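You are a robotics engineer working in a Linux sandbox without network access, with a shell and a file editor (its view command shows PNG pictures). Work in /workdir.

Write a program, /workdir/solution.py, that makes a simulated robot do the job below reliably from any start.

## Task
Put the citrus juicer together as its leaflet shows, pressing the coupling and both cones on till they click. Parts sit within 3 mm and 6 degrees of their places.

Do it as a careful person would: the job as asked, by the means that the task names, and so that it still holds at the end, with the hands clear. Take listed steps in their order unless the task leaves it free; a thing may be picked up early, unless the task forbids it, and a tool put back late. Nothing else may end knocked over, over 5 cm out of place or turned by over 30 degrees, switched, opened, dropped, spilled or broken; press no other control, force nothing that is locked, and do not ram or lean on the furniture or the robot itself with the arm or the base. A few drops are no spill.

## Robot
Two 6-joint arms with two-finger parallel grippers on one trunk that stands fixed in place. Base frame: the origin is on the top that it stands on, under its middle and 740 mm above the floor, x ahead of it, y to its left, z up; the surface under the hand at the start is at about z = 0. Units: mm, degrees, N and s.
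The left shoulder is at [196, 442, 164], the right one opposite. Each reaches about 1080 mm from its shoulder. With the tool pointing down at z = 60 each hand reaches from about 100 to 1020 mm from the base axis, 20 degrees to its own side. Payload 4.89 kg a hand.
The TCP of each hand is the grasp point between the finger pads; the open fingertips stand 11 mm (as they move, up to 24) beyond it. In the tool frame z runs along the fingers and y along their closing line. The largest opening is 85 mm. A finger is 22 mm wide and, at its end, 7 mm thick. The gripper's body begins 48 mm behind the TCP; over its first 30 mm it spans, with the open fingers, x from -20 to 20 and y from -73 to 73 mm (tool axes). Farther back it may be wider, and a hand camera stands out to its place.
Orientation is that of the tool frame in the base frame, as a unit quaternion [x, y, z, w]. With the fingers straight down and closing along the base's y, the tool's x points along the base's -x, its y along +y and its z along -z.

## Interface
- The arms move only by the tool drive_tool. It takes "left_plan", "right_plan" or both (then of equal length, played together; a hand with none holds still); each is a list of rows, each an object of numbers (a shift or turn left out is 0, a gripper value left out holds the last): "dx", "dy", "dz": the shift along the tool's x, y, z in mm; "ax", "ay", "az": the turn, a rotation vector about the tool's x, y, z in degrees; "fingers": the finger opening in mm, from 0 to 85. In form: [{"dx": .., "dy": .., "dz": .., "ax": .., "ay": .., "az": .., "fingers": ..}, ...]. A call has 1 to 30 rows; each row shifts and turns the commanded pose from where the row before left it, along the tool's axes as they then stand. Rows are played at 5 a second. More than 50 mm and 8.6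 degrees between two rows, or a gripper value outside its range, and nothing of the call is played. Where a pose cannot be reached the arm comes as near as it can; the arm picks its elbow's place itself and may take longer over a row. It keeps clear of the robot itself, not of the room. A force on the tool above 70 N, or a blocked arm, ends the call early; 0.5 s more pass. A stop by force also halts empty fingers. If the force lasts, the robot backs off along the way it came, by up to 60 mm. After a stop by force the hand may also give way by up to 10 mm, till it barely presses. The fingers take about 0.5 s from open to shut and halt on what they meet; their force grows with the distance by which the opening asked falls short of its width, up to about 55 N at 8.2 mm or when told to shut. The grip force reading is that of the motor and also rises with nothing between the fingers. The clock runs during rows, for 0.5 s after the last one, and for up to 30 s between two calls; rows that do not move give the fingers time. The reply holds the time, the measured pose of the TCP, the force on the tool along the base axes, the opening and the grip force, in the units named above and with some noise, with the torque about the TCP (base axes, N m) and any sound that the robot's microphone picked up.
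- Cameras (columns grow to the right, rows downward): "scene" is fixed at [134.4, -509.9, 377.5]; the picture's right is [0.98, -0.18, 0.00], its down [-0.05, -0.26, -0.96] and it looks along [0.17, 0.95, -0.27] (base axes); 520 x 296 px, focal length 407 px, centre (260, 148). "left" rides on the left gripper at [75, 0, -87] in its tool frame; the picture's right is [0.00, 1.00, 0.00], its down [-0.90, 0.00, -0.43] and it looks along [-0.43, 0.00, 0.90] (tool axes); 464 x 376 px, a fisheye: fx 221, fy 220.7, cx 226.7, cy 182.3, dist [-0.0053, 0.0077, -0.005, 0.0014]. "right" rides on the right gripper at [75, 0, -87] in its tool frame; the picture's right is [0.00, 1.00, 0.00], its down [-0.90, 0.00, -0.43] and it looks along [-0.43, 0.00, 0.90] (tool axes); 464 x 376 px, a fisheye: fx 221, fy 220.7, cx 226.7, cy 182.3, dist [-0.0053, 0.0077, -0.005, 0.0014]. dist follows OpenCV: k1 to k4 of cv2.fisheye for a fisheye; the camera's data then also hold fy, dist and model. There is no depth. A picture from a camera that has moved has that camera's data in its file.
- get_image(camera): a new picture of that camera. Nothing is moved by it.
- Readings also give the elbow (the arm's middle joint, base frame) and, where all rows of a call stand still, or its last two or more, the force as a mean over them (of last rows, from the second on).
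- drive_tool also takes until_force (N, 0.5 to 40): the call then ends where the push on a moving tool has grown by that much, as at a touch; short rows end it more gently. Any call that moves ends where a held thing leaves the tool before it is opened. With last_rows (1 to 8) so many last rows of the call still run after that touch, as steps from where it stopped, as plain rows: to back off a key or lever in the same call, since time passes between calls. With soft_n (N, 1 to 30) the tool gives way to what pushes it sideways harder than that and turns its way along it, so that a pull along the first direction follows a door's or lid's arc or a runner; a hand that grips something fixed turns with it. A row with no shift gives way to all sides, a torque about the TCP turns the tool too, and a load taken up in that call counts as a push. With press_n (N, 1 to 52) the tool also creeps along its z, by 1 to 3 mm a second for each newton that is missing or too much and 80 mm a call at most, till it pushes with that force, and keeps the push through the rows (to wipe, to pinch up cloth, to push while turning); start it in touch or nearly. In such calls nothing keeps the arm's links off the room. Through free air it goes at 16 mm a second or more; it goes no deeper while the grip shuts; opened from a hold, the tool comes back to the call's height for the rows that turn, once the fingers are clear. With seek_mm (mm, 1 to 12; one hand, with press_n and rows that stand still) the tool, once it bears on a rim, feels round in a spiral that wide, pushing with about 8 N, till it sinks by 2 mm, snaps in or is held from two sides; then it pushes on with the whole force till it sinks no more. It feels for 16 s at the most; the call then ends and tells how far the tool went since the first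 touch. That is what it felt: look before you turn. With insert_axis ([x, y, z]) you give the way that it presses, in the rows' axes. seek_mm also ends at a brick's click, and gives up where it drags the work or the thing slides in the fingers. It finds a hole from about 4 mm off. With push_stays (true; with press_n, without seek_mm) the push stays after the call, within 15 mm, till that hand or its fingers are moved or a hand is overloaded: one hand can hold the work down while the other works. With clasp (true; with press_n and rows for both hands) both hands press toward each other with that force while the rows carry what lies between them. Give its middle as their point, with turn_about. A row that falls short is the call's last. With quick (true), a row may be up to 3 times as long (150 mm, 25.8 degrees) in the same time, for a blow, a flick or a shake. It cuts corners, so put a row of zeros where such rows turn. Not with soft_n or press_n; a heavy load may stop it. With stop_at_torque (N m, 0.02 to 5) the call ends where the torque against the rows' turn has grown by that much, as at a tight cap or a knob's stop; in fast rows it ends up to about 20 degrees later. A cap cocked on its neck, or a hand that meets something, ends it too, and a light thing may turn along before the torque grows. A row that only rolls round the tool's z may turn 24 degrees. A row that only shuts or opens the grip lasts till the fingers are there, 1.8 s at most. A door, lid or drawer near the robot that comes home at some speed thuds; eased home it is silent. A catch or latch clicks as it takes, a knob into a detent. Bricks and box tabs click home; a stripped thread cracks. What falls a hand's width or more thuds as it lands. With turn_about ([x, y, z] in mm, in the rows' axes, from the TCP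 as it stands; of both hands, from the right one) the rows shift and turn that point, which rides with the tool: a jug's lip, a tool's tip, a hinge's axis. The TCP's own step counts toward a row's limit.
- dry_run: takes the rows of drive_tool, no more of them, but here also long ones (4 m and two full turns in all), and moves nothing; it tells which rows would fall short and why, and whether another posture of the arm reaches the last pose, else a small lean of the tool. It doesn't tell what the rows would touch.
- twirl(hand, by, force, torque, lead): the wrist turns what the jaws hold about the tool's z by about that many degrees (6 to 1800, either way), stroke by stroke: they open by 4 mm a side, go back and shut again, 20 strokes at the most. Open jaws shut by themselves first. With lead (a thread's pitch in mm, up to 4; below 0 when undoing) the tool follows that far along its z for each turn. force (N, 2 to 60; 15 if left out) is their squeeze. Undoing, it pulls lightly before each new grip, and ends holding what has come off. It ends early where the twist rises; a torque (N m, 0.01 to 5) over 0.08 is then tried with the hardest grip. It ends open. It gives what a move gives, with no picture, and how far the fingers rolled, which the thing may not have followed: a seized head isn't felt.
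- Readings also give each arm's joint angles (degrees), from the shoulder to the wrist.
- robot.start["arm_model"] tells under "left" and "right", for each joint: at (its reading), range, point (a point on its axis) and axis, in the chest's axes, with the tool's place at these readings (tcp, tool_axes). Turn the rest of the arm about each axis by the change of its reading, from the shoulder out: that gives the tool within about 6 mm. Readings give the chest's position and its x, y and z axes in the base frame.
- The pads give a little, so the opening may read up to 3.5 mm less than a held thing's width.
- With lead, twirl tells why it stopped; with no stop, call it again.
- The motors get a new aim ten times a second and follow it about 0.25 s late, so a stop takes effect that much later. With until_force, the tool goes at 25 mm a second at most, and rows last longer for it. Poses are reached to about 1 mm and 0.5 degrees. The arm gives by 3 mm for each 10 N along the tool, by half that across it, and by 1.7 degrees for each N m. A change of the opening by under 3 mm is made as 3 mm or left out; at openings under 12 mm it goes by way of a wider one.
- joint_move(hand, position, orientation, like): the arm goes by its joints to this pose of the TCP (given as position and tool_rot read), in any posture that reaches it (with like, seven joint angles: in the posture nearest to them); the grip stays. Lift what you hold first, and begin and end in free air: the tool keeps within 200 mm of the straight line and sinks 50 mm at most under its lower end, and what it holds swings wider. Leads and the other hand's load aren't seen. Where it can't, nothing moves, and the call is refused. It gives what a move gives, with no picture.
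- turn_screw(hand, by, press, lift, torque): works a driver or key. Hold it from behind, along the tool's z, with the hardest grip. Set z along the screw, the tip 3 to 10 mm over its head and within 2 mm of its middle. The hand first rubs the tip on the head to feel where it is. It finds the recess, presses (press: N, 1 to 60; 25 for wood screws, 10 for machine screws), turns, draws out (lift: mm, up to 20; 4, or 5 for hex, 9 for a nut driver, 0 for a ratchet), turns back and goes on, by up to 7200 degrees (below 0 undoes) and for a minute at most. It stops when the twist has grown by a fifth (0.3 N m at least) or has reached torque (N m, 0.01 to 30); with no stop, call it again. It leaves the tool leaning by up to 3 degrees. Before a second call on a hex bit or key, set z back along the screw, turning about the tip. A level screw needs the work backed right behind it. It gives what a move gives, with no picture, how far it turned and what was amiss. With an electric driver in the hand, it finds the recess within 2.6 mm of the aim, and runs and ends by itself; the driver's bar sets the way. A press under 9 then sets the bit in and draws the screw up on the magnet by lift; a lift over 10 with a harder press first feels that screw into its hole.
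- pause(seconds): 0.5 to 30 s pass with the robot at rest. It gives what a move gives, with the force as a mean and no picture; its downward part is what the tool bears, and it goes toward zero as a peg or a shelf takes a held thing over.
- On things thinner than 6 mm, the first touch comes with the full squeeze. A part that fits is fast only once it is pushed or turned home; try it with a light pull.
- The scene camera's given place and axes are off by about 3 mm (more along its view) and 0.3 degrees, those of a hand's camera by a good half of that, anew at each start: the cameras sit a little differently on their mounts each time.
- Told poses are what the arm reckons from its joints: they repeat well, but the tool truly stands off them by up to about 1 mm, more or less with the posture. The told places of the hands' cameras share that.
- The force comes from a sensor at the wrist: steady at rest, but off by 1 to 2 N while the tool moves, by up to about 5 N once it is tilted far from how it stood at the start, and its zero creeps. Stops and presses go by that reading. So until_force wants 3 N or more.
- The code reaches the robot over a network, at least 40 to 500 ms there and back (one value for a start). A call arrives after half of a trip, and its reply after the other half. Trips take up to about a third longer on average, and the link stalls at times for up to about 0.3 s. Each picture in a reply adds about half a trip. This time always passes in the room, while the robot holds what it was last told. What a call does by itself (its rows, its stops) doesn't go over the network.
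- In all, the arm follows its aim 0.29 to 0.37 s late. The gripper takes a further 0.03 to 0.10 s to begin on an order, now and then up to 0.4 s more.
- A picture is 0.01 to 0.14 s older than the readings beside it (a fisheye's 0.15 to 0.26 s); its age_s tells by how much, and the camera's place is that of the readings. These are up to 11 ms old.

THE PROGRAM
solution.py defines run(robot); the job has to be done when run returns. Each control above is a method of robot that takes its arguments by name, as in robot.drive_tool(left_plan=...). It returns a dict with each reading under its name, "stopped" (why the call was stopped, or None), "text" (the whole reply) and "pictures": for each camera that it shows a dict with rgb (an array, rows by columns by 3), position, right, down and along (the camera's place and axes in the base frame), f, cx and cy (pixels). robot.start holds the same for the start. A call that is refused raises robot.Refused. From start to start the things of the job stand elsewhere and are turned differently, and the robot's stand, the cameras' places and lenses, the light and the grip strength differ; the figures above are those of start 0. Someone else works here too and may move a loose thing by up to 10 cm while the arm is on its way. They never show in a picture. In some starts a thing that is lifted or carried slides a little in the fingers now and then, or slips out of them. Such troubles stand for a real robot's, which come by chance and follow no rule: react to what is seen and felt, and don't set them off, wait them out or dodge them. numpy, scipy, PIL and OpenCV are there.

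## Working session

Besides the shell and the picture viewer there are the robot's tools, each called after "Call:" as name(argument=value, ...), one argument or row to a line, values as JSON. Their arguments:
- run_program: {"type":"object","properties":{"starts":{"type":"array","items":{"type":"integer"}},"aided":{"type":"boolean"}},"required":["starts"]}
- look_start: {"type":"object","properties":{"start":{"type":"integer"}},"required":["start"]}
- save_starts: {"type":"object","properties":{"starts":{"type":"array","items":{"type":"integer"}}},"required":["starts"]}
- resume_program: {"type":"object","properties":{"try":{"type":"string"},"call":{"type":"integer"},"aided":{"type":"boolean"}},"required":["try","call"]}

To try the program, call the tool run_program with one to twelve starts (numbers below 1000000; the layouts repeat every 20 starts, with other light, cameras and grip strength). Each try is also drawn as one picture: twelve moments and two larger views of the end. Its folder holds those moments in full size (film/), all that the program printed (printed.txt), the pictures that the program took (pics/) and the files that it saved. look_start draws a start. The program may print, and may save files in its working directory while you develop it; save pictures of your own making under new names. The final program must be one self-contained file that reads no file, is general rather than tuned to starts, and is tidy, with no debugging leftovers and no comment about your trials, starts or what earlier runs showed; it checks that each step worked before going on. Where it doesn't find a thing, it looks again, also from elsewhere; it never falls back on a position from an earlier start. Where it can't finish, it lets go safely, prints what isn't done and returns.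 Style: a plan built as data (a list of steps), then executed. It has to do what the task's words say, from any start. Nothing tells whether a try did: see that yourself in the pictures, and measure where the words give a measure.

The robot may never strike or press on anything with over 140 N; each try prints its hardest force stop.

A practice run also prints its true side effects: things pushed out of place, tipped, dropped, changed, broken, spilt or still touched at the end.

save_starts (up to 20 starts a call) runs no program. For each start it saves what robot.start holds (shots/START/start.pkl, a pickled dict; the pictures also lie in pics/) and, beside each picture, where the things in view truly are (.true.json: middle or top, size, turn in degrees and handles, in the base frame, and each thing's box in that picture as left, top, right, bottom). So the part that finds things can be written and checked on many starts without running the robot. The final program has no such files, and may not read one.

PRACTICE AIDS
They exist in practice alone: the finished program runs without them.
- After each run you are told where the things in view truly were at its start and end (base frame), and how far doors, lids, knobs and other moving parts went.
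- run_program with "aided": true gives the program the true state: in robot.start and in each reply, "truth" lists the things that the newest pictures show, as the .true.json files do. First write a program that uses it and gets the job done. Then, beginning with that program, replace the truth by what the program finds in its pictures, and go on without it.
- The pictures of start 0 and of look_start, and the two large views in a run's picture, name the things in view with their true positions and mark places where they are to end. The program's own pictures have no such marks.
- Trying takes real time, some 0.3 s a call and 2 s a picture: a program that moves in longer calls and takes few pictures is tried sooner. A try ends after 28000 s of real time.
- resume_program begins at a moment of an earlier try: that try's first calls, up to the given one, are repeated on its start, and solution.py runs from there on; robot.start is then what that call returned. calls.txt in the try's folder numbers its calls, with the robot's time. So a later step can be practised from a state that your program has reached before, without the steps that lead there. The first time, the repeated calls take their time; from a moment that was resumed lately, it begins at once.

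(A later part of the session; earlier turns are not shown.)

```bash
cd /workdir; for s in 260 261 264 266 269 274; do echo == $s; python3 dev/lg.py 34 $s 20 3000 f | grep -E "TOPPLE|RIGHT|Trying|TROUBLE|grip . 0 |examine|STOPPED|heard|find ring T|Error|line " | grep -v "examine" | cut -c1-130 | uniq | head -34; done
```

```text
== 260
44 CANNOT TOPPLE ring
== 261
62 grip r 0 -> 6.1 [232.8 -124.2 40.2] [-0.9 0.2 0.4]
89 TOPPLED ring [440. -240.] top toward 60
101 find ring T at [449. -247.2 3. ] yaw 175 lying ERR [1. -0.2 -0. ] yaw 10 tilt 166
126 find ring T at [448.7 -246.7 3. ] yaw 168 lying ERR [0.7 0.3 0. ] yaw 3 tilt 166
126 RIGHTING
157 grip r 0 -> 33.6 [452.8 -220.9 34.3] [-1.6 0.5 0.9]
184 find ring T at [366.5 -236.4 3. ] yaw 125 lying ERR [0.5 0.6 0. ] yaw 1 tilt 166
212 find ring T at [366.4 -237.4 3. ] yaw 124 lying ERR [0.4 -0.4 -0. ] yaw 0 tilt 166
212 RIGHTING
243 grip l 0 -> 34.0 [388.2 -220.1 34.4] [-0.4 -0.9 2.1]
275 find ring T at [399.8 -230.8 11.5] yaw -4 ERR [1.8 1.2 0. ] yaw -1
295 find ring T at [399.1 -231.6 11.5] yaw -3 ERR [1.1 0.4 0. ] yaw -0
295 RIGHTED 0
323 grip r 0 -> 6.1 [435.7 -241.9 39.4] [-0.8 1.1 1.6]
347 TOPPLED ring [200. -90.] top toward 90
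351 find ring T at [195. -83.8 3. ] yaw -4 lying ERR [0. -0.8 0. ] yaw 7 tilt 166
378 find ring T at [195.5 -82.9 3. ] yaw -9 lying ERR [0.5 0.1 0. ] yaw 2 tilt 166
378 RIGHTING
409 grip l 0 -> 33.2 [199. -111.2 33.7] [-0.2 -0.6 1.3]
441 find ring T at [222.3 -77.3 3. ] yaw 7 lying ERR [0.3 0.7 -0. ] yaw -12 tilt 166
458 find ring T at [222.5 -77.7 3. ] yaw 10 lying ERR [0.5 0.3 0. ] yaw -9 tilt 166
458 RIGHTING
486 grip r 0 -> 33.6 [233.7 -102.4 33.9] [-0.2 -0.6 1.2]
520 find ring T at [87.5 -71.6 3. ] yaw -172 lying ERR [-0.5 0.4 0. ] yaw -18 tilt 166
543 find ring T at [88.5 -71.8 3. ] yaw -163 lying ERR [0.5 0.2 -0. ] yaw -9 tilt 166
543 RIGHTING
567 grip r 0 -> 33.2 [90.8 -99.1 32.8] [-2.3 1.7 2.8]
600 heard thud
607 find ring T at [255. -31.8 3. ] yaw 114 lying ERR [0. 1.2 0. ] yaw 6 tilt 166
622 find ring T at [255. -32.2 3. ] yaw 109 lying ERR [-0. 0.8 0. ] yaw 1 tilt 166
622 RIGHTING
646 grip r 0 -> 33.6 [227.8 -38. 33.9] [-1.2 -0.9 1.9]
676 find ring T at [181.3 -78. 3. ] yaw 127 lying ERR [0.3 -1. 0. ] yaw -7 tilt 166
699 find ring T at [180.9 -77.2 3. ] yaw 132 lying ERR [-0.1 -0.2 -0. ] yaw -2 tilt 166
== 264
61 grip r 0 -> 6.0 [217. 52.9 39.8] [1. -0.8 0.3]
86 TOPPLED ring [200. 60.] top toward -60
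94 find ring T at [204.8 61.3 3. ] yaw -174 lying ERR [0.8 0.3 0. ] yaw -22 tilt 166
113 find ring T at [204.4 61.1 3. ] yaw -160 lying ERR [0.4 0.1 0. ] yaw -8 tilt 166
113 RIGHTING
142 grip r 0 -> 33.6 [203.6 91.2 33.2] [0.5 0.1 2.6]
168 find ring T at [201. 59.3 3. ] yaw 127 lying ERR [0. 0.3 0. ] yaw -0 tilt 166
191 find ring T at [201.4 58.8 3. ] yaw 127 lying ERR [0.4 -0.2 0. ] yaw -0 tilt 166
191 RIGHTING
221 grip l 0 -> 34.1 [178. 43.5 33.7] [0.4 0.8 0.5]
247 find ring T at [170.6 112.1 3. ] yaw 120 lying ERR [-1.4 0.1 0. ] yaw 25 tilt 166
267 find ring T at [172. 112.8 3. ] yaw 100 lying ERR [-0. 0.8 0. ] yaw 5 tilt 166
267 RIGHTING
296 grip r 0 -> 34.1 [198.4 116.3 34. ] [-0.1 0.3 1.2]
326 find ring T at [111.6 74.2 3. ] yaw -172 lying ERR [-0.4 0.2 0. ] yaw -26 tilt 166
349 find ring T at [112.1 73.6 3. ] yaw -139 lying ERR [0.1 -0.4 0. ] yaw 7 tilt 166
349 RIGHTING
371 grip r 0 -> 34.1 [102.3 101.5 32.7] [0.8 0.6 1.6]
396 find ring T at [199.4 60. 3. ] yaw 116 lying ERR [-0.6 1. -0. ] yaw 5 tilt 166
423 find ring T at [199.9 59.1 3. ] yaw 113 lying ERR [-0.1 0.1 0. ] yaw 2 tilt 166
423 RIGHTING
444 grip r 0 -> 32.9 [221.1 77.8 34.4] [-0.6 -0.1 4.4]
474 find ring T at [168.7 89.3 11.5] yaw -49 ERR [-0.3 0.3 0. ] yaw -1
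496 find ring T at [168.6 89. 11.5] yaw -48 ERR [-0.4 0. 0. ] yaw 0
496 RIGHTED 0
520 grip r 0 -> 6.0 [200.3 66.3 40.4] [1.2 0.2 0.1]
542 TOPPLED ring [200. 30.] top toward 30
555 find ring T at [204.4 20.7 3. ] yaw 120 lying ERR [-0.6 0.7 0. ] yaw -16 tilt 166
573 find ring T at [204.7 20.1 3. ] yaw 133 lying ERR [-0.3 0.1 -0. ] yaw -3 tilt 166
573 RIGHTING
605 grip r 0 -> 33.6 [221.8 41.3 34.7] [-1.2 0.4 1. ]
630 find ring T at [157.2 29.9 3. ] yaw -179 lying ERR [-0.8 0.9 0. ] yaw -15 tilt 166
656 find ring T at [158.2 29.9 3. ] yaw -167 lying ERR [0.2 0.9 0. ] yaw -3 tilt 166
656 RIGHTING
== 266
56 Trying (topple) the ring has moved
68 find ring T at [277.8 -37.4 11.5] yaw 1 ERR [-1.2 0.6 0. ] yaw -1
88 grip l 0 -> 5.9 [315.1 -29.8 40. ] [-1.2 -0.5 1.6]
108 TOPPLED ring [260. -90.] top toward -90
112 find ring T at [251.8 -99. 3. ] yaw 8 lying ERR [-1.2 1. 0. ] yaw -2 tilt 166
132 find ring T at [252.3 -99.4 3. ] yaw 8 lying ERR [-0.7 0.6 0. ] yaw -2 tilt 166
132 RIGHTING
154 grip l 0 -> 32.9 [264.6 -124. 33.4] [0.7 0.2 -0.3]
183 find ring T at [255.2 -93.1 11.5] yaw -137 ERR [-1.8 0.9 0. ] yaw 2
202 find ring T at [256.4 -94.2 11.5] yaw -139 ERR [-0.6 -0.2 0. ] yaw 0
202 RIGHTED 0
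226 grip r 0 -> 5.9 [223.3 -113.6 39.7] [0.4 0.4 -0.3]
246 TOPPLED ring [260. -90.] top toward 30
258 find ring T at [260.8 -82.7 3. ] yaw -66 lying ERR [-1.2 -0.7 0. ] yaw 3 tilt 166
278 find ring T at [261.4 -81.8 3. ] yaw -66 lying ERR [-0.6 0.2 -0. ] yaw 3 tilt 166
278 RIGHTING
297 grip l 0 -> 33.5 [288.3 -74.1 33.8] [1.5 -0.1 -1. ]
328 find ring T at [303.3 11.4 3. ] yaw 130 lying ERR [-1.7 0.4 0. ] yaw -7 tilt 166
347 find ring T at [304. 11.1 3. ] yaw 133 lying ERR [-1. 0.1 0. ] yaw -4 tilt 166
347 RIGHTING
369 grip l 0 -> 33.5 [321.3 32.1 33.6] [-1. -0.2 1.3]
403 find ring T at [259.9 -55.8 3. ] yaw 121 lying ERR [-0.1 -0.8 0. ] yaw 1 tilt 166
430 find ring T at [260.2 -55.4 3. ] yaw 119 lying ERR [0.2 -0.4 0. ] yaw -1 tilt 166
430 RIGHTING
458 grip l 0 -> 33.5 [280.5 -39.2 34.2] [-1.2 0.1 3.6]
490 find ring T at [261.6 -69.5 3. ] yaw 64 lying ERR [0.6 -0.5 -0. ] yaw -1 tilt 166
514 find ring T at [261.5 -69.6 3. ] yaw 65 lying ERR [0.5 -0.6 0. ] yaw 0 tilt 166
514 RIGHTING
543 grip l 0 -> 33.5 [286.1 -77.3 34.3] [-1.3 0.2 4.8]
567 find ring T at [272.8 -38.9 3. ] yaw 115 lying ERR [-1.2 0.1 0. ] yaw 14 tilt 166
585 find ring T at [273.3 -39.5 3. ] yaw 104 lying ERR [-0.7 -0.5 0. ] yaw 3 tilt 166
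585 RIGHTING
613 grip r 0 -> 33.5 [300. -31.4 34.1] [-0.6 0.2 2.4]
640 find ring T at [221.6 -37.2 3. ] yaw 123 lying ERR [-0.4 0.8 0. ] yaw -26 tilt 166
== 269
124 grip l 0 -> 5.9 [446.1 226. 40.2] [-0.1 -1. 2.4]
146 TOPPLED ring [410. 750.] top toward 30
152 find ring T at [415.5 740.7 3. ] yaw 127 lying ERR [-0.5 -0.3 0. ] yaw -9 tilt 166
174 find ring T at [416.4 740.5 3. ] yaw 135 lying ERR [0.4 -0.5 0. ] yaw -1 tilt 166
174 RIGHTING
195 grip l 0 -> 33.5 [396.4 721.6 34.1] [0.8 -0.6 2.4]
221 heard thud
226 find ring T at [502.7 774.5 3. ] yaw -53 lying ERR [0.7 0.5 0. ] yaw -1 tilt 166
249 find ring T at [502.1 774.1 3. ] yaw -55 lying ERR [0.1 0.1 0. ] yaw -3 tilt 166
249 RIGHTING
272 grip l 0 -> 33.9 [521.3 797.5 32.4] [0.4 -0.9 6.2]
297 find ring T at [440. 781.1 3. ] yaw 56 lying ERR [-0. 1.1 0. ] yaw 15 tilt 166
317 find ring T at [439.7 780.2 3. ] yaw 48 lying ERR [-0.3 0.2 0. ] yaw 7 tilt 166
317 RIGHTING
340 grip l 0 -> 32.8 [465.2 766.8 33.8] [-1.5 -1.3 3.9]
370 find ring T at [421. 818. 11.5] yaw -71 ERR [-1. -1. 0.] yaw -1
395 find ring T at [421.4 818.7 11.5] yaw -70 ERR [-0.6 -0.3 0. ] yaw -0
395 RIGHTED 0
420 grip l 0 -> 5.9 [440.4 785.5 40.2] [-1.7 -0.5 0.3]
442 TOPPLED ring [440. 660.] top toward 120
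446 find ring T at [444.1 667.7 3. ] yaw -127 lying ERR [1.1 -0.3 -0. ] yaw 15 tilt 166
467 find ring T at [443.2 667.5 3. ] yaw -136 lying ERR [0.2 -0.5 0. ] yaw 6 tilt 166
467 RIGHTING
490 grip l 0 -> 33.1 [421.6 685.5 33.7] [0.7 -0.4 1.9]
518 find ring T at [442.6 657.1 11.5] yaw -79 ERR [0.6 0.1 0. ] yaw 1
540 find ring T at [442.3 656.8 11.5] yaw -80 ERR [0.3 -0.2 0. ] yaw -0
540 RIGHTED 0
540 CANNOT TOPPLE ring
== 274
66 grip l 0 -> 6.0 [260.4 164.6 39.5] [-2.5 -1. 0.5]
84 STOPPED stopped in row 7 (left hand): the arm was blocked (forearm on something outside)
86 Trying (topple) the left arm didn't get through
163 find ring T at [185.3 657.2 11.5] yaw 16 ERR [-8.7 -1.8 8.5] yaw 62 tilt 166
213 Trying (topple) the left arm didn't get through
213 CANNOT TOPPLE ring
```

```bash
cd /workdir && cat mk.sh && wc -l dev/*.py
```

```text
#!/bin/bash
cd /workdir; CORE="dev/kin.py dev/motion.py dev/parts.py dev/plan.py dev/see.py dev/eyes.py dev/job.py"
if [ "$1" = final ]; then cat $CORE > solution.py; else cat $CORE dev/truth.py dev/aid.py ${1:-dev/exp.py} > solution.py; fi
python3 -c "import ast;ast.parse(open('solution.py').read())"; wc -l solution.py
    96 dev/aid.py
    16 dev/brief.py
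     2 dev/ed.py
     9 dev/ends.py
    60 dev/env.py
     1 dev/exp.py
    39 dev/exp_dry.py
     4 dev/exp_look.py
    23 dev/exp_perch.py
    38 dev/exp_ring.py
    11 dev/exp_survey.py
    36 dev/exp_topple.py
    16 dev/exp_twist.py
   320 dev/eyes.py
    56 dev/geo.py
    11 dev/inhand.py
   403 dev/job.py
   188 dev/kin.py
    33 dev/lg.py
    47 dev/lib0.py
    17 dev/looks.py
    76 dev/mech.py
   281 dev/motion.py
    11 dev/moves.py
   175 dev/parts.py
     6 dev/pick.py
   170 dev/plan.py
    17 dev/reach.py
   261 dev/see.py
    67 dev/see_old.py
    17 dev/sheet.py
     6 dev/show.py
    14 dev/slips.py
    10 dev/truth.py
    39 dev/tune.py
    13 dev/und.py
    25 dev/why.py
    11 dev/yaws.py
  2625 total
```

```bash
cd /workdir && cat dev/parts.py
```

```text
@dataclass(frozen=True)
class Part:
    name: str
    posts: tuple            # (offset along its x, radius, height) of the cylinders that enclose it
    seat: float = 0.0       # height of its foot in the finished juicer
    entry: float = 0.0      # height of its foot where it first meets the parts below
    entered: float = 0.0    # how far short of its seat it is at the most, once it has found its way in
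    width: float = 0.0      # across the place where it is gripped
    grip_at: float = 0.0    # height of the fingers' lowest corner on it
    leans: tuple = (0,)     # how far the tool may lean on it
    bears: float = 9.0      # the push that it takes without shifting in the fingers
    click_at: tuple = ()    # finger opening and height at which it is pressed home
    lies: tuple = ()        # its tilt and the height of its middle when it has fallen over
    rights: tuple = ()      # tilts from which it rocks back onto its foot

    @property
    def radius(self):
        return max(abs(offset) + radius for offset, radius, _ in self.posts)

    @property
    def height(self):
        return max(height for *_, height in self.posts)


BASE = Part("motor base", ((0, 58, 68), (0, 4, 74)))
HOLDER = Part("spindle holder", ((-10, 29, 18), (10, 29, 18)))
COUPLING = Part("drive coupling", ((0, 11, 30),), 62, 74, 10, 22, 8, (0, 15, 30, 45), 45, (8, 30), (90, 11))
SPINDLE = Part("drive spindle", ((0, 6.5, 54),), 76, 92, 9, 13, 22, (0, 10, 20, 30, 40, 50), lies=(90, 6.5))
PITCHER = Part("juice pitcher", ((0, 58, 60), (76, 14, 56), (-62, 9, 60)), 62, 92, 20, 30, 22, (0, 8, 16, 24))
BASKET = Part("pulp basket", ((0, 63, 26),), 106, 116, 6.5, 22, 2.8, (0, 6, 12, 18))
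RING = Part("pulp control ring", ((0, 45, 3), (38, 10, 23)), 109, 114, 3.2, 6, 15, (0, 10, 20, 30, 40), 3.5, (), (166, 3), (62, 74, -74))
LIME = Part("lime cone", ((0, 22, 18), (0, 15, 34)), 116, 130, 10, 36, 3, (0, 10, 20, 30, 38, 45), 20, (12, 31), (115, 15), (30, 42))
LEMON = Part("lemon cone", ((0, 28, 26), (0, 20, 46)), 119, 135, 11, 56, 3, (0, 10, 20, 30, 38, 45), 20, (16, 42), (122, 20), (25, 38))
COVER = Part("dust cover", ((0, 58, 32), (0, 45, 48), (0, 11, 64)), 124, 132, 5, 21, 52, (0, 10, 20, 30, 40))

ORDER = (BASE, COUPLING, SPINDLE, PITCHER, BASKET, RING, LIME, LEMON, COVER)
BULKY = ORDER[ORDER.index(PITCHER):]
# The part whose turn a part takes on in the juicer, and the turn after which it sits the same.
KEYS = {SPINDLE: (COUPLING, 60), PITCHER: (BASE, 360), RING: (PITCHER, 360)}
# What the fingers can meet on top of the juicer: inner radius, outer radius and height of each part's rings.
RELIEF = {BASE: ((-9, 50, 62), (50, 58, 68), (-9, 4, 74)), COUPLING: ((-9, 11, 92),), SPINDLE: ((-9, 5, 130),),
          PITCHER: ((54, 59, 122), (-9, 15, 102)), BASKET: ((-9, 55, 109), (55, 63, 132)), RING: ((-9, 45, 112),),
          LIME: ((-9, 20, 128), (-9, 10, 150)), LEMON: ((-9, 27, 140), (-9, 16, 165))}
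# The handle and the tab: how far out and how deep down the fingers straddle them, and their width.
LEVERS = {PITCHER: (80, 42, 8), RING: (40, 17, 20)}
FINGER_HALF = 11.0
HOLDER_FLOOR = 4.0


def standing(x, y, yaw=0.0, height=0.0):
    return np.array([x, y, height], float), rz(yaw)


def lying(part, x, y, yaw):
    """A part that has fallen over, with its middle at x, y and its top facing yaw."""
    tilt, height = part.lies
    axes = rz(yaw) @ ry(tilt) @ rz(180)
    return np.array([x, y, height]) - part.height / 2 * axes[:, 2], axes


def tilted(part, x, y, yaw, tilt):
    """A part on the edge of its foot, from where it comes to stand at x, y."""
    edge = np.array([math.copysign(part.posts[0][1], tilt), 0, 0])
    return compose(standing(x, y, yaw), (edge - ry(tilt) @ edge, ry(tilt) @ rz(180)))


def end_for_end(part):
    return part.height * UP, np.diag([1.0, -1.0, -1.0])


def is_lying(pose):
    return -0.985 < pose[1][2, 2] < 0.7


def is_toppled(part, pose):
    return bool(part.rights) and is_lying(pose)


def yaw_of(pose):
    return heading_of(pose[1][:, 2 if is_lying(pose) else 0])


def middle_of(part, pose):
    return pose[0] + part.height / 2 * pose[1][:, 2]


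def is_seated(part, pose):
    return abs(pose[0][2] - part.seat) < 0.01


def is_perched(part, pose):
    """Whether the part rests on the juicer, but not in its seat."""
    return middle_of(part, pose)[2] > 55 and not is_seated(part, pose)


def posts_of(part, pose):
    slant = math.hypot(*pose[1][2, :2])
    if is_lying(pose):
        top = max(pose[0][2] + part.radius * slant, middle_of(part, pose)[2] + part.lies[1])
        return [(*(pose[0] + share * part.height * pose[1][:, 2])[:2], part.radius + 3, top) for share in (0.2, 0.5, 0.8)]
    foot = middle_of(part, pose)[2] - part.height / 2
    return [(*(pose[0] + pose[1] @ [offset, 0, height / 2])[:2], radius + slant * height / 2, foot + height + slant * (abs(offset) + radius))
            for offset, radius, height in part.posts]


def balls_of(part):
    balls = []
    for offset, radius, height in part.posts:
        size = min(radius, max(height / 2, 14))
        for level in np.linspace(min(size, height / 2), max(height - size, height / 2), 1 + (height > 2.2 * size)):
            balls += [(*point, 1.15 * size) for point in circle(radius - size, level, 10 if radius > size else 1) + [offset, 0, 0]]
    return np.array(balls)


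def tool_on(point, azimuth, lean, gap):
    """The tool pose whose finger ends straddle the upright through point and come down to its height."""
    axes = rz(azimuth) @ ry(lean) @ DOWN
    inset = FINGER_HALF * max(0.0, 1 - abs(lean) / 45)
    on_pad = [-np.sign(lean) * (FINGER_HALF - inset), 0, tip_reach(gap)]
    return point + UP * inset * math.sin(math.radians(abs(lean))) - axes @ on_pad, axes


class Grasps(NamedTuple):
    tools: tuple            # tool poses in the part's frame
    prices: np.ndarray
    width: float
    seats: bool             # whether the part can be fitted or stood up in this grasp, or only be moved

    @property
    def opening(self):
        return self.width + 14

    def only(self, index):
        return self._replace(tools=pick_out(self.tools, index), prices=self.prices[index])


def upright_grasps(point, azimuths, leans, width, seats):
    choices = [(azimuth, lean) for lean in sorted({*leans, *np.negative(leans)}) for azimuth in azimuths]
    return Grasps(stacked([tool_on(np.array(point, float), azimuth, lean, width) for azimuth, lean in choices]),
                  np.array([12 * abs(lean) / max(leans) + (lean < 0) for _, lean in choices]), width, seats)


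def side_grasps(part, height, tilts, seats):
    """Grasps round a lying part; tilted toward its top, they let the hand stand it up."""
    tools, width = [], 2 * part.radius
    for tilt in tilts:
        depth = min((part.radius - 1 - FINGER_HALF * abs(math.sin(math.radians(tilt)))) / math.cos(math.radians(tilt)), 8)
        for flip in (0, 180):
            axes = ry(90 - tilt) @ DOWN @ rz(flip)
            tools.append((height * UP - axes[:, 2] * (tip_reach(width) - depth), axes))
    return Grasps(stacked(tools), np.abs(np.repeat(tilts, 2) - tilts[0]) / 3, width, seats)


def grasps_of(part, pose):
    if is_toppled(part, pose) and part is RING:
        sides = [upright_grasps((0, y, part.height - 6), (0, 180), (25, 35, 45, 55, 65), 35, True) for y in (-27, 27)]
        return [side._replace(tools=compose(end_for_end(part), side.tools)) for side in sides]
    if is_toppled(part, pose):
        return [side_grasps(part, 7, (10, 20, 0, 30, -10, -25, -35, -45, -55), True)]
    if is_lying(pose):
        ends = upright_grasps((0, 0, 2), (90, 270), (0, 10, 20, 30, 40, 48), part.height, False)
        height = 16 if part is COUPLING else 26
        return [side_grasps(part, height, (45, 38, 52, 31, 59), True), side_grasps(part, height, (0, 15, -15, 30, -30, 45, -45), False),
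                ends._replace(tools=compose(inverse(lying(part, 0, 0, 0)), ends.tools), prices=ends.prices + 5)]
    if part is RING:
        return [upright_grasps((38, 0, 15), (90, 270), part.leans, part.width, True),
                upright_grasps((38, 0, 7), (90, 270), part.leans, part.width, False),
                upright_grasps((38, 0, 7), (0, 180), part.leans, 20, False)]
    azimuths = range(15, 360, 30) if part is SPINDLE else range(0, 360, 15)
    around = upright_grasps((0, 0, part.grip_at), azimuths, part.leans, part.width, True)
    if pose[1][2, 2] < 0:
        return [around._replace(tools=compose(end_for_end(part), around.tools), seats=False)]
    return [around]
```

```bash
cd /workdir && cat dev/plan.py
```

```text
APPROACH = ((0, 0), (45, 0), (45, 45), (110, 0))
AMPLE = 15.0
SHOULDER_SWEEP = 220.0


class Carry(NamedTuple):
    hand: str
    grasp: Grasps
    goal: tuple
    to_seat: bool


class Planner(Body):
    def __init__(self, robot):
        super().__init__(robot)
        self.where = {}
        self.fitted = [BASE]
        self.keep_free = []

    def note(self, part, pose):
        self.where[part] = pose
        self.room.posts[part] = posts_of(part, pose)
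        for hand, arm in self.arms.items() if part is BASE else ():
            near = min(math.dist(arm.root[:2], post[:2]) - post[2] for post in posts_of(PITCHER, pose)) < SHOULDER_SWEEP
            self.cutoffs[hand] = -arm.side * heading_of(pose[0] - arm.root) - 90 if near else -np.inf

    def ahead(self, part):
        """A planner for the time when it is the part's turn; what has yet to be fitted counts in both its places."""
        later = copy.copy(self)
        later.room, later.where = copy.copy(self.room), dict(self.where)
        later.room.posts, later.fitted = dict(self.room.posts), list(ORDER[:ORDER.index(part)])
        for earlier in later.fitted[len(self.fitted):]:
            later.note(earlier, raised(self.where[BASE], earlier.seat))
            later.room.posts[earlier] += self.room.posts[earlier]
        return later

    def open_to(self, hand, joints, at_juicer=False):
        """Which postures are on this side of a juicer that stands in the shoulder's way, and unlike those that weren't reached."""
        allowed = joints[:, 0] > (self.cutoffs[hand] if at_juicer or COUPLING in self.fitted else -np.inf)
        for dead_end in self.dead_ends[hand]:
            allowed &= np.abs(joints - dead_end).max(axis=1) > 15
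        return allowed

    def room_for(self, hand, tools, gap, skip, skew=0.05):
        """The least clearance on the way down to each of the tool poses; the fingers have to close about level."""
        slack = np.where((np.abs(tools[1][:, 2, 1]) < skew) & (tools[1][:, 2, 2] < -0.45), AMPLE, -1.0)
        for rise, back in APPROACH:
            alive = np.flatnonzero(slack >= 0)
            joints = self.arms[hand].joints(*raised(pick_out(tools, alive), rise, back))
            slack[alive] = np.minimum(slack[alive], self.slack(hand, joints, gap, skip=skip, partner=False))
            slack[alive[~self.open_to(hand, joints, BASE in skip)]] = -1
        return np.where(slack >= 0, slack, -np.inf)

    def detour(self, hand, tools):
        """A small price for turning the wrist far from how it stands."""
        return 1.5 * np.sqrt(np.abs(3 - (tools[1] * self.pose(hand)[1]).sum(axis=(-1, -2))))

    def worth(self, hand, part, pose, grasps):
        """How good each grasp is for taking the part from the pose or for leaving it there."""
        skip = {part, HOLDER} if part is SPINDLE and not is_lying(pose) else {part}
        tools = compose(pose, grasps.tools)
        if is_perched(part, pose):
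            room = self.room_for(hand, tools, grasps.opening, {part, *self.fitted}, 0.5)
            return room + 4 * np.minimum(self.from_juicer(tools, grasps.opening), 3) - 20 * np.abs(tools[1][:, 2, 1]) - grasps.prices
        if is_seated(part, pose):
            skip |= set(self.fitted) - {RING}
        return self.room_for(hand, tools, grasps.opening, skip) - grasps.prices

    def from_juicer(self, tools, gap):
        """The hand's clearance from the rims and the hub of the juicer at each of the tool poses."""
        balls = hand_balls(gap)
        x, y, z = np.moveaxis(placed(tools, balls[:, :3]) - self.where[BASE][0], -1, 0)
        gaps = [from_corner(np.maximum(np.hypot(x, y) - outer, inner - np.hypot(x, y)), z - height)
                for part in self.fitted for inner, outer, height in RELIEF[part]]
        return (np.min(gaps, axis=0) - balls[:, 3]).min(axis=-1)

    def best_tool(self, part, grasps, turns=(0,)):
        """The best hand and tool pose (in the part's frame) to work on a seated part while it makes the turns."""
        position, axes = self.where[part]
        worth = {hand: -grasps.prices - self.detour(hand, compose(self.where[part], grasps.tools))
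                 - math.dist(self.pose(hand)[0], position) / 30 for hand in HANDS}
        for hand, angle in itertools.product(HANDS, turns):
            tools = compose((position, axes @ rz(angle)), grasps.tools)
            room = self.room_for(hand, tools, grasps.width, [part, *self.fitted])
            worth[hand] += (room + 4 * np.minimum(self.from_juicer(tools, grasps.width), 3)) / len(turns)
        hand = max(HANDS, key=lambda hand: worth[hand].max())
        if worth[hand].max() < -60:
            raise Trouble(f"no hand reaches the {part.name}")
        return hand, pick_out(grasps.tools, worth[hand].argmax())

    def seats(self, part):
        """The poses that the part may take in the juicer, those that turn it least first; for a toppled one, those that stand it up."""
        if is_toppled(part, self.where[part]):
            return [tilted(part, *spot, yaw, tilt) for spot in self.spots(part, self.where[part][0])[:90:10]
                    for tilt in part.rights for yaw in range(0, 360, 30)]
        key, period = KEYS.get(part, (part, 15))
        yaws = yaw_of(self.where[key]) + np.arange(0, 360, period)
        yaws = sorted(yaws, key=lambda yaw: abs(wrap(yaw - yaw_of(self.where[part]) - 180 * is_lying(self.where[part]))))
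        return [standing(*self.where[BASE][0][:2], yaw, part.seat) for yaw in yaws]

    def spots(self, part, near):
        """Free places on the bench, the roomy and near ones first."""
        spots = box(range(200, 540, 30), range(-330, 900, 30), [10])
        shunned = [*(arm.root for arm in self.arms.values()), *self.keep_free]
        clear = np.minimum.reduce([self.room.from_things(spots[:, None], 0, {part}), self.room.from_fixtures(spots[:, None], 0),
                                   *(np.linalg.norm((spots - place)[:, :2], axis=1) - 170 for place in shunned)])
        clear -= max(part.radius, part.height / 2)
        order = np.argsort(np.linalg.norm((spots - near)[:, :2], axis=1) - 5 * np.minimum(clear, 60))
        return spots[order[clear[order] > 12], :2]

    def resting_poses(self, part, spot):
        lies = part in (COUPLING, SPINDLE) or is_toppled(part, self.where[part])
        return [lying(part, *spot, yaw) if lies else standing(*spot, yaw) for yaw in range(0, 360, 30)]

    def best_seats(self, hand, part, grasps):
        """For each grasp, the worth of its best seat, and that seat."""
        seats = self.seats(part)
        worth, best = np.full(len(grasps.prices), -np.inf), np.zeros(len(grasps.prices), int)
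        for index, seat in enumerate(seats):
            price = 3 * index / len(seats)
            wanting = np.flatnonzero(worth < AMPLE - price)
            value = self.worth(hand, part, seat, grasps.only(wanting)) + grasps.prices[wanting] - price
            better = value > worth[wanting]
            worth[wanting[better]], best[wanting[better]] = value[better], index
        return worth, [seats[index] for index in best]

    def picks(self, part):
        """The hands and grasps that can take the part from where it is, with their worth."""
        pose = self.where[part]
        picks = [(hand, grasps, self.worth(hand, part, pose, grasps) - self.detour(hand, compose(pose, grasps.tools)))
                 for hand in HANDS for grasps in grasps_of(part, pose)]
        return [(hand, grasps.only(worth > -np.inf), worth[worth > -np.inf]) for hand, grasps, worth in picks if worth.max() > -np.inf]

    def neighbour(self, part):
        """The nearest loose part that could be moved away from this one, if there is any."""
        def distance(other):
            return math.dist(self.where[other][0][:2], self.where[part][0][:2])

        loose = [other for other in BULKY if other not in (*self.fitted, part) and distance(other) < 170]
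        return next((other for other in sorted(loose, key=distance) if self.picks(other)), None)

    def choose(self, part):
        """The next carry: to the part's seat, or else to a place from which a hand can take it there."""
        picks, options, toppled = self.picks(part), [], is_toppled(part, self.where[part])
        for hand, grasps, worth in picks:
            if grasps.seats and (toppled or part is ORDER[len(self.fitted)]):
                at_seat, seats = self.best_seats(hand, part, grasps)
                options += [(value, Carry(hand, grasps.only(i), seats[i], not toppled))
                            for i, value in enumerate(worth + at_seat) if value > -np.inf]
        if picks and not options:
            options = self.ahead(part).stagings(part, picks)
        if not options:
            raise Trouble(f"no hand reaches the {part.name}")
        return max(options, key=lambda option: option[0])[1]

    def stagings(self, part, picks):
        final = grasps_of(part, self.resting_poses(part, (0, 0))[0])[0]
        finals = {hand: final.only(np.isfinite(self.best_seats(hand, part, final)[0])) for hand in HANDS}
        options = []
        for rank, spot in enumerate(self.spots(part, self.where[part][0])[:120:2]):
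            for rest in self.resting_poses(part, spot):
                onward = max(self.worth(hand, part, rest, finals[hand]).max(initial=-np.inf) for hand in HANDS)
                for hand, grasps, worth in picks if onward > -np.inf else ():
                    values = worth + self.worth(hand, part, rest, grasps) + onward - rank
                    options += [(value, Carry(hand, grasps.only(i), rest, False)) for i, value in enumerate(values) if value > -np.inf]
            if options and rank >= 3:
                break
        return options
```

```bash
cd /workdir && cat dev/job.py
```

```text
class Held(NamedTuple):
    hand: str
    part: Part
    grasp: Grasps


class Job(Eyes):
    def __init__(self, robot):
        super().__init__(robot)
        self.lost, self.corrections = set(), []
        self.clicks_before = 0

    def approach(self, part):
        """Brings a hand over the part until the plan and what the camera sees there agree."""
        for _ in range(6):
            if part in KEYS:
                self.orient(KEYS[part][0])
            self.orient(part)
            carry, planned = self.choose(part), self.where[part]
            tool = compose(planned, carry.grasp.tools)
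            self.spread(carry.hand, carry.grasp.opening)
            self.reach(carry.hand, raised(tool, 45, 45), [tool])
            self.locate(carry.hand, part)
            still_fits = self.worth(carry.hand, part, self.where[part], carry.grasp.only(None))[0] > -np.inf
            if still_fits and part in self.oriented and max(apart(planned, self.where[part])) < 10:
                return carry
        raise Trouble(f"the {part.name} keeps moving")

    def pick(self, part):
        hand, grasp, goal, to_seat = self.approach(part)
        self.line(hand, raised(compose(self.where[part], grasp.tools), 45))
        if not self.track(part, self.look(hand)):
            raise Trouble(f"the {part.name} has moved")
        pose = self.where[part]
        tool = compose(pose, grasp.tools)
        self.line(hand, raised(tool, 36))
        self.feel(hand, tool, 4)
        miss = (self.pose(hand)[0] - tool[0]) @ tool[1]
        if np.linalg.norm(miss) < 3:
            self.grip(hand, 0)
        if abs(self.gap(hand) - grasp.width) > 3.5:
            self.grip(hand, grasp.opening)
            self.shift(hand, 80, 20)
            self.forget_turn(part)
            if is_perched(part, pose):
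                self.lost.add(part)
                self.give_up(hand, tool)
            self.locate(hand, part)
            if part is SPINDLE and apart(pose, self.where[part])[0] < 3:
                self.search(part, pose[0])
            raise Trouble(f"the fingers didn't get hold of the {part.name}")
        grasp = grasp._replace(tools=compose(grasp.tools, (miss * [1, 0, 1], np.eye(3))))
        balls = balls_of(part)
        self.loads[hand] = np.column_stack([(balls[:, :3] - grasp.tools[0]) @ grasp.tools[1], balls[:, 3]])
        self.held = Held(hand, part, grasp)
        del self.room.posts[part]
        self.shift(hand, 32, 8)
        self.shift(hand, 78, 26)
        self.check_hold()
        return goal, to_seat

    def holds(self):
        return self.gap(self.held.hand) > self.held.grasp.width - 4

    def check_hold(self):
        if not self.holds():
            raise Trouble(f"the {self.held.part.name} slipped out of the fingers")

    def let_go(self, pose):
        hand, part, grasp = self.held
        self.grip(hand, grasp.width + 8)
        self.loads[hand], self.held = (), None
        toppled = is_toppled(part, self.where[part])
        self.note(part, pose)
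        self.clues.pop(part, None)
        if toppled:
            self.lost.add(part)
            self.line(hand, raised(self.aims[hand], 0, 55), 6)
        self.shift(hand, 45, 12)

    def set_down(self, rest):
        hand, part, grasp = self.held
        tool = compose(rest, grasp.tools)
        self.reach(hand, raised(tool, 110), [tool])
        self.line(hand, raised(tool, 25), 25)
        self.feel(hand, raised(tool, -4), 2)
        self.check_hold()
        self.let_go(rest)

    def put_back(self):
        """Empties the hand: sets its part down on a free place, or notes where it fell."""
        hand, part, grasp = self.held
        self.grip(hand, 0)
        pose = compose(self.pose(hand), inverse(grasp.tools))
        if not self.holds():
            self.loads[hand], self.held = (), None
            self.where[part] = pose
            self.lost.add(part)
            self.grip(hand, grasp.width + 8)
            return self.shift(hand, 50, 12)
        if self.room.from_things(pose[0][None, None], 0)[0] < 0:
            self.shift(hand, 90, 10)
        rests = [rest for spot in self.spots(part, self.where[part][0])[:60] for rest in self.resting_poses(part, spot)]
        if part is COUPLING:
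            rests += [standing(*middle_of(part, rest)[:2], yaw_of(rest)) for rest in rests]
        if part is SPINDLE:
            holder = self.where[HOLDER]
            rests = [standing(*holder[0][:2], yaw_of(holder) + yaw, HOLDER_FLOOR) for yaw in range(0, 360, 60)] + rests
        for rest in rests:
            if self.worth(hand, part, rest, grasp.only(None))[0] > -np.inf:
                return self.set_down(rest)
        raise Trouble(f"there is no place to put the {part.name} down")

    def retrieve(self, part):
        """Finds a part that has fallen: in the seat or the holder under it, or else on the bench."""
        fell = self.where[part][0]
        self.forget_turn(part)
        if part.lies:
            self.may_lie.add(part)
        if part is SPINDLE and math.dist(fell[:2], self.where[HOLDER][0][:2]) < 5:
            self.take_note(HOLDER, self.where[HOLDER])
        elif part is SPINDLE and math.dist(fell[:2], self.where[BASE][0][:2]) < 5:
            self.note(part, standing(*self.where[BASE][0][:2], yaw_of(self.where[part]), part.seat))
        else:
            self.search(part, fell)

    def push(self, hand, limit, zero, depth):
        """Presses down in short steps, giving way to the side, until something clicks or the force reaches the limit."""
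        clicks, lowest = self.clicks, self.pose(hand)[0][2] - depth
        for _ in range(int(limit / 3 + depth)):
            force = self.force(hand) - zero
            if self.clicks > clicks or force[2] > limit or self.pose(hand)[0][2] < lowest:
                break
            position, axes = self.aims[hand]
            if self.follow(hand, [(position + np.append(0.1 * force[:2], -min(limit / 4, 1.5)), axes)]):
                break
        self.follow(hand, straight(self.aims[hand], raised(self.pose(hand), 0.2), 5))

    def sink(self, tool, zero):
        """Lowers the held part until it bears on something; returns how far it is short of its seat."""
        hand, part, _ = self.held
        for may_wiggle in (part is SPINDLE, False):
            if (short := self.lower(tool)) > 1.5:
                self.push(hand, min(part.bears, 10), zero, short + 1)
            short = self.pose(hand)[0][2] - tool[0][2]
            if not may_wiggle or short < part.entered:
                return short
            self.wiggle()

    def lower(self, tool):
        hand, part, _ = self.held
        position, axes = self.aims[hand]
        self.feel(hand, (np.append(position[:2], tool[0][2] - 4), axes), min(part.bears / 4, 2.5))
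        self.check_hold()
        return self.pose(hand)[0][2] - tool[0][2]

    def wiggle(self):
        """Turns the spindle to and fro under a light push until its hexagon drops in."""
        hand, _, grasp = self.held
        start = self.pose(hand)
        spindle = compose(raised(start, -2), inverse(grasp.tools))
        for angle in (5, 10, 0, -5, -10, -16, -22, -28, -34, -20, -6, 8, 16, 22, 28, 34, 17, 0):
            pose = compose((spindle[0], rz(angle) @ spindle[1]), grasp.tools)
            if self.slack(hand, self.arms[hand].joints(*pose), self.gap(hand), skip=self.fitted)[0] > -3:
                self.line(hand, pose)
            if self.pose(hand)[0][2] < start[0][2] - 1.2:
                break

    def slide(self, tool):
        """How far the held part has slid down in the fingers, felt by touching it down on the rim beside its seat."""
        hand, part, _ = self.held
        depth = part.entry - part.seat
        self.shift(hand, depth + 2, 5)
        self.line(hand, (self.aims[hand][0] + 4 * unit(tool[1][:, 1]), tool[1]))
        return max(self.lower(tool) - depth, 0)

    def tap_about(self, tool, zero):
        """Taps the held part down at places ever farther from the aim until it goes in."""
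        hand, part, _ = self.held
        rim = self.pose(hand)[0][2]
        for count in range(part not in (RING, COVER), 45):
            level = self.pose(hand)[0][2]
            rim = level if level < rim - 12 else max(rim, level)
            above = max(rim, tool[0][2] + part.entry - part.seat) + 2
            spot = tool[0] + 0.5 * math.sqrt(count) * rz(137.5 * count)[:, 0]
            stops = [(self.aims[hand][0], above)] * 2 + [(spot, above)] * 2 + [(spot, rim + 0.5)] + [(spot, rim - 1.3)] * 2
            self.follow(hand, [(np.append(place[:2], height), tool[1]) for place, height in stops])
            self.check_hold()
            if self.pose(hand)[0][2] < rim - 0.7 and self.sink(tool, zero) < part.entered:
                break
        return self.pose(hand)[0][2] - tool[0][2]

    def insert(self, seat):
        """Puts the held part into its seat."""
        hand, part, grasp = self.held
        host = self.stand_in(BASE)
        if not self.sight(host, [hand], seat[1] @ grasp.tools[1]):
            self.search(host, self.where[host][0])
        if np.linalg.norm((self.where[host][0] - seat[0])[:2]) > 10:
            raise Trouble("the juicer has moved")
        middle = self.where[host][0][:2]
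        seat = np.append(middle + np.clip((self.where[BASE][0][:2] - middle) / 2, -0.6, 0.6), part.seat), seat[1]
        tool = compose(seat, grasp.tools)
        clear = max(done.seat + done.height for done in self.fitted) + 14 - part.seat
        self.reach(hand, raised(tool, max(clear, 70)), [tool])
        self.line(hand, raised(tool, clear), 25)
        self.settle(hand)
        self.check_hold()
        zero = self.force(hand)
        self.line(hand, raised(tool, clear - 2))
        self.feel(hand, raised(tool, part.entry - part.seat + 4), 4)
        short = self.sink(tool, zero)
        if part in (RING, COVER) and short > 3:
            tool = raised(tool, self.slide(tool))
            short = self.pose(hand)[0][2] - tool[0][2]
        if short > part.entered:
            short = self.tap_about(tool, zero)
        if part.click_at and self.clicks == self.clicks_before and short < part.entered:
            self.push(hand, part.bears, zero, short + 6)
        if not -3.5 < short < (part.entered if part.click_at else min(part.entered, 7.5 if part in (SPINDLE, PITCHER) else 4)):
            self.line(hand, raised(self.pose(hand), clear + 20 - short), 10)
            raise Trouble(f"the {part.name} didn't go in")
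        self.let_go((seat[0], compose(self.pose(hand), inverse(grasp.tools))[1] if part is SPINDLE else seat[1]))

    def press_home(self, part):
        """Presses on the part's top with the fingertips until it clicks."""
        gap, height = part.click_at
        hand, tool = self.best_tool(part, upright_grasps((0, 0, height), range(0, 360, 15), part.leans, gap, False))
        tool = compose(self.where[part], tool)
        self.spread(hand, gap)
        self.reach(hand, raised(tool, 45), [tool])
        self.settle(hand)
        zero, clicks = self.force(hand), self.clicks
        self.line(hand, raised(tool, 18))
        self.feel(hand, raised(tool, -4), 2.5)
        self.push(hand, 55, zero, 12)
        self.grip(hand, gap + 10)
        self.shift(hand, 45)
        if self.clicks == clicks:
            raise Trouble(f"the {part.name} didn't click")

    def twist(self, part):
        """By how much a seated part has to be turned to agree with the part that sets its turn."""
        return wrap(yaw_of(self.where[KEYS[part][0]]) - yaw_of(self.where[part]))

    def straighten(self, part):
        """Turns a seated part toward its place, with its handle or tab between the open fingers."""
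        def turns():
            angle = np.clip(self.twist(part), -25, 25)
            return [*np.linspace(0, angle + math.copysign(math.degrees(4.5 / radius), angle), 12), angle]

        radius, height, width = LEVERS[part]
        forks = upright_grasps((radius, 0, height), (0, 180), (0, 10, 20, 30, 40), width + 9, False)
        hand, fork = self.best_tool(part, forks, turns()[::11])
        self.spread(hand, forks.width)
        self.reach(hand, raised(compose(self.where[part], fork), 60), [compose(self.where[part], fork)])
        self.track(part, self.look(hand))
        position, axes = self.where[part]
        arc = [compose((position, axes @ rz(angle)), fork) for angle in turns()]
        self.line(hand, raised(arc[0], 30))
        if not self.feel(hand, arc[0], 4) and not self.follow(hand, arc[1:], until_force=8):
            self.note(part, (position, axes @ rz(turns()[-1])))
        self.shift(hand, 60, 15)

    def check_seat(self, part):
        """Looks whether the part sits in the juicer; one that is a little off is set anew."""
        seat = self.where[part]
        view = self.sight(part)
        if view is None:
            self.lost.add(part)
        if view is None or not is_seated(part, self.where[part]):
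            raise Trouble(f"the {part.name} isn't in its seat")
        distance, angle = apart(seat, self.where[part])
        if not part.click_at and max(distance - 3.5, angle - 5) > 1.5 * self.corrections.count(part):
            self.corrections.append(part)
            raise Trouble(f"the {part.name} sits askew")

    def persist(self, attempt, part=None):
        """Repeats an attempt till it reports success; after a mishap the hand is emptied and the part found again."""
        for _ in range(16):
            try:
                if self.held:
                    self.put_back()
                if part in self.lost:
                    self.retrieve(part)
                    self.lost.remove(part)
                if attempt(part):
                    self.dead_ends = {hand: [] for hand in HANDS}
                    return
            except Trouble as trouble:
                print(f"Trying again: {trouble}.")
        raise Trouble("all tries have failed")

    def try_to_move(self, part):
        self.set_down(self.pick(part)[0])
        return True

    def make_way(self, part):
        """Moves loose parts away from one that they hem in."""
        self.keep_free = [self.where[part][0]]
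        while not self.picks(part) and (other := self.neighbour(part)):
            self.persist(self.try_to_move, other)
        self.keep_free = []

    def try_to_bring(self, part):
        if self.ahead(part).picks(part):
            return True
        self.make_way(part)
        if not self.picks(part):
            return True
        self.try_to_move(part)
        return False

    def try_to_fit(self, part):
        def clicked():
            return part.click_at and self.clicks > self.clicks_before and is_seated(part, self.where[part])

        if not clicked():
            self.make_way(part)
            goal, to_seat = self.pick(part)
            if not to_seat:
                self.set_down(goal)
                return False
            self.clicks_before = self.clicks
            self.insert(goal)
        if part.click_at and not clicked():
            self.press_home(part)
        self.check_seat(part)
        return True

    def try_to_rise(self, _):
        for hand in HANDS:
            if self.pose(hand)[0][2] < 260:
                self.travel(hand, raised(self.pose(hand), 260 - self.pose(hand)[0][2]))
        return True

    def gather(self):
        """Moves the parts that the growing juicer would cut off from the arms."""
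        self.orient(BASE)
        for part in BULKY:
            self.persist(self.try_to_bring, part)

    def fit(self, part):
        self.clicks_before = self.clicks
        self.persist(self.try_to_fit, part)
        self.fitted.append(part)
        if part is COUPLING:
            self.forget_turn(part)

    def align(self, part):
        """Measures how a seated part is turned and corrects it; where that fails, it says so and lets the job go on."""
        for attempt in range(10):
            try:
                self.orient_anew(part)
                self.orient(KEYS[part][0])
                if abs(self.twist(part)) < 3 + 0.2 * attempt:
                    return
                self.straighten(part)
            except Trouble as trouble:
                print(f"Trying again: {trouble}.")
        print(f"Not done: the {part.name} is still turned by {abs(self.twist(part)):.0f} degrees.")

    def stand_clear(self):
        self.persist(self.try_to_rise)


PLAN = [
    ("find the parts", Job.survey),
    ("bring the parts within reach", Job.gather),
    ("press the drive coupling onto the motor base", Job.fit, COUPLING),
    ("put the drive spindle into the coupling", Job.fit, SPINDLE),
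    ("set the juice pitcher on the base", Job.fit, PITCHER),
    ("turn the pitcher's handle to its side of the base", Job.align, PITCHER),
    ("hang the pulp basket into the pitcher", Job.fit, BASKET),
    ("see that the handle has stayed there", Job.align, PITCHER),
    ("lay the pulp control ring into the basket", Job.fit, RING),
    ("turn the ring's tab toward the handle", Job.align, RING),
    ("press the lime cone onto the spindle", Job.fit, LIME),
    ("press the lemon cone onto the lime cone", Job.fit, LEMON),
    ("check the handle once more", Job.align, PITCHER),
    ("check the tab once more", Job.align, RING),
    ("put the dust cover on", Job.fit, COVER),
]


def run(robot):
    job = Job(robot)
    left = list(PLAN)
    try:
        while left:
            _, step, *arguments = left[0]
            step(job, *arguments)
            left.pop(0)
    except (Trouble, robot.Refused) as trouble:
        print(f"Stopped: {trouble}.")
    try:
        job.stand_clear()
    except (Trouble, robot.Refused) as trouble:
        print(f"The hands aren't clear: {trouble}.")
    for words, *_ in left:
        print(f"Not done: {words}.")
```

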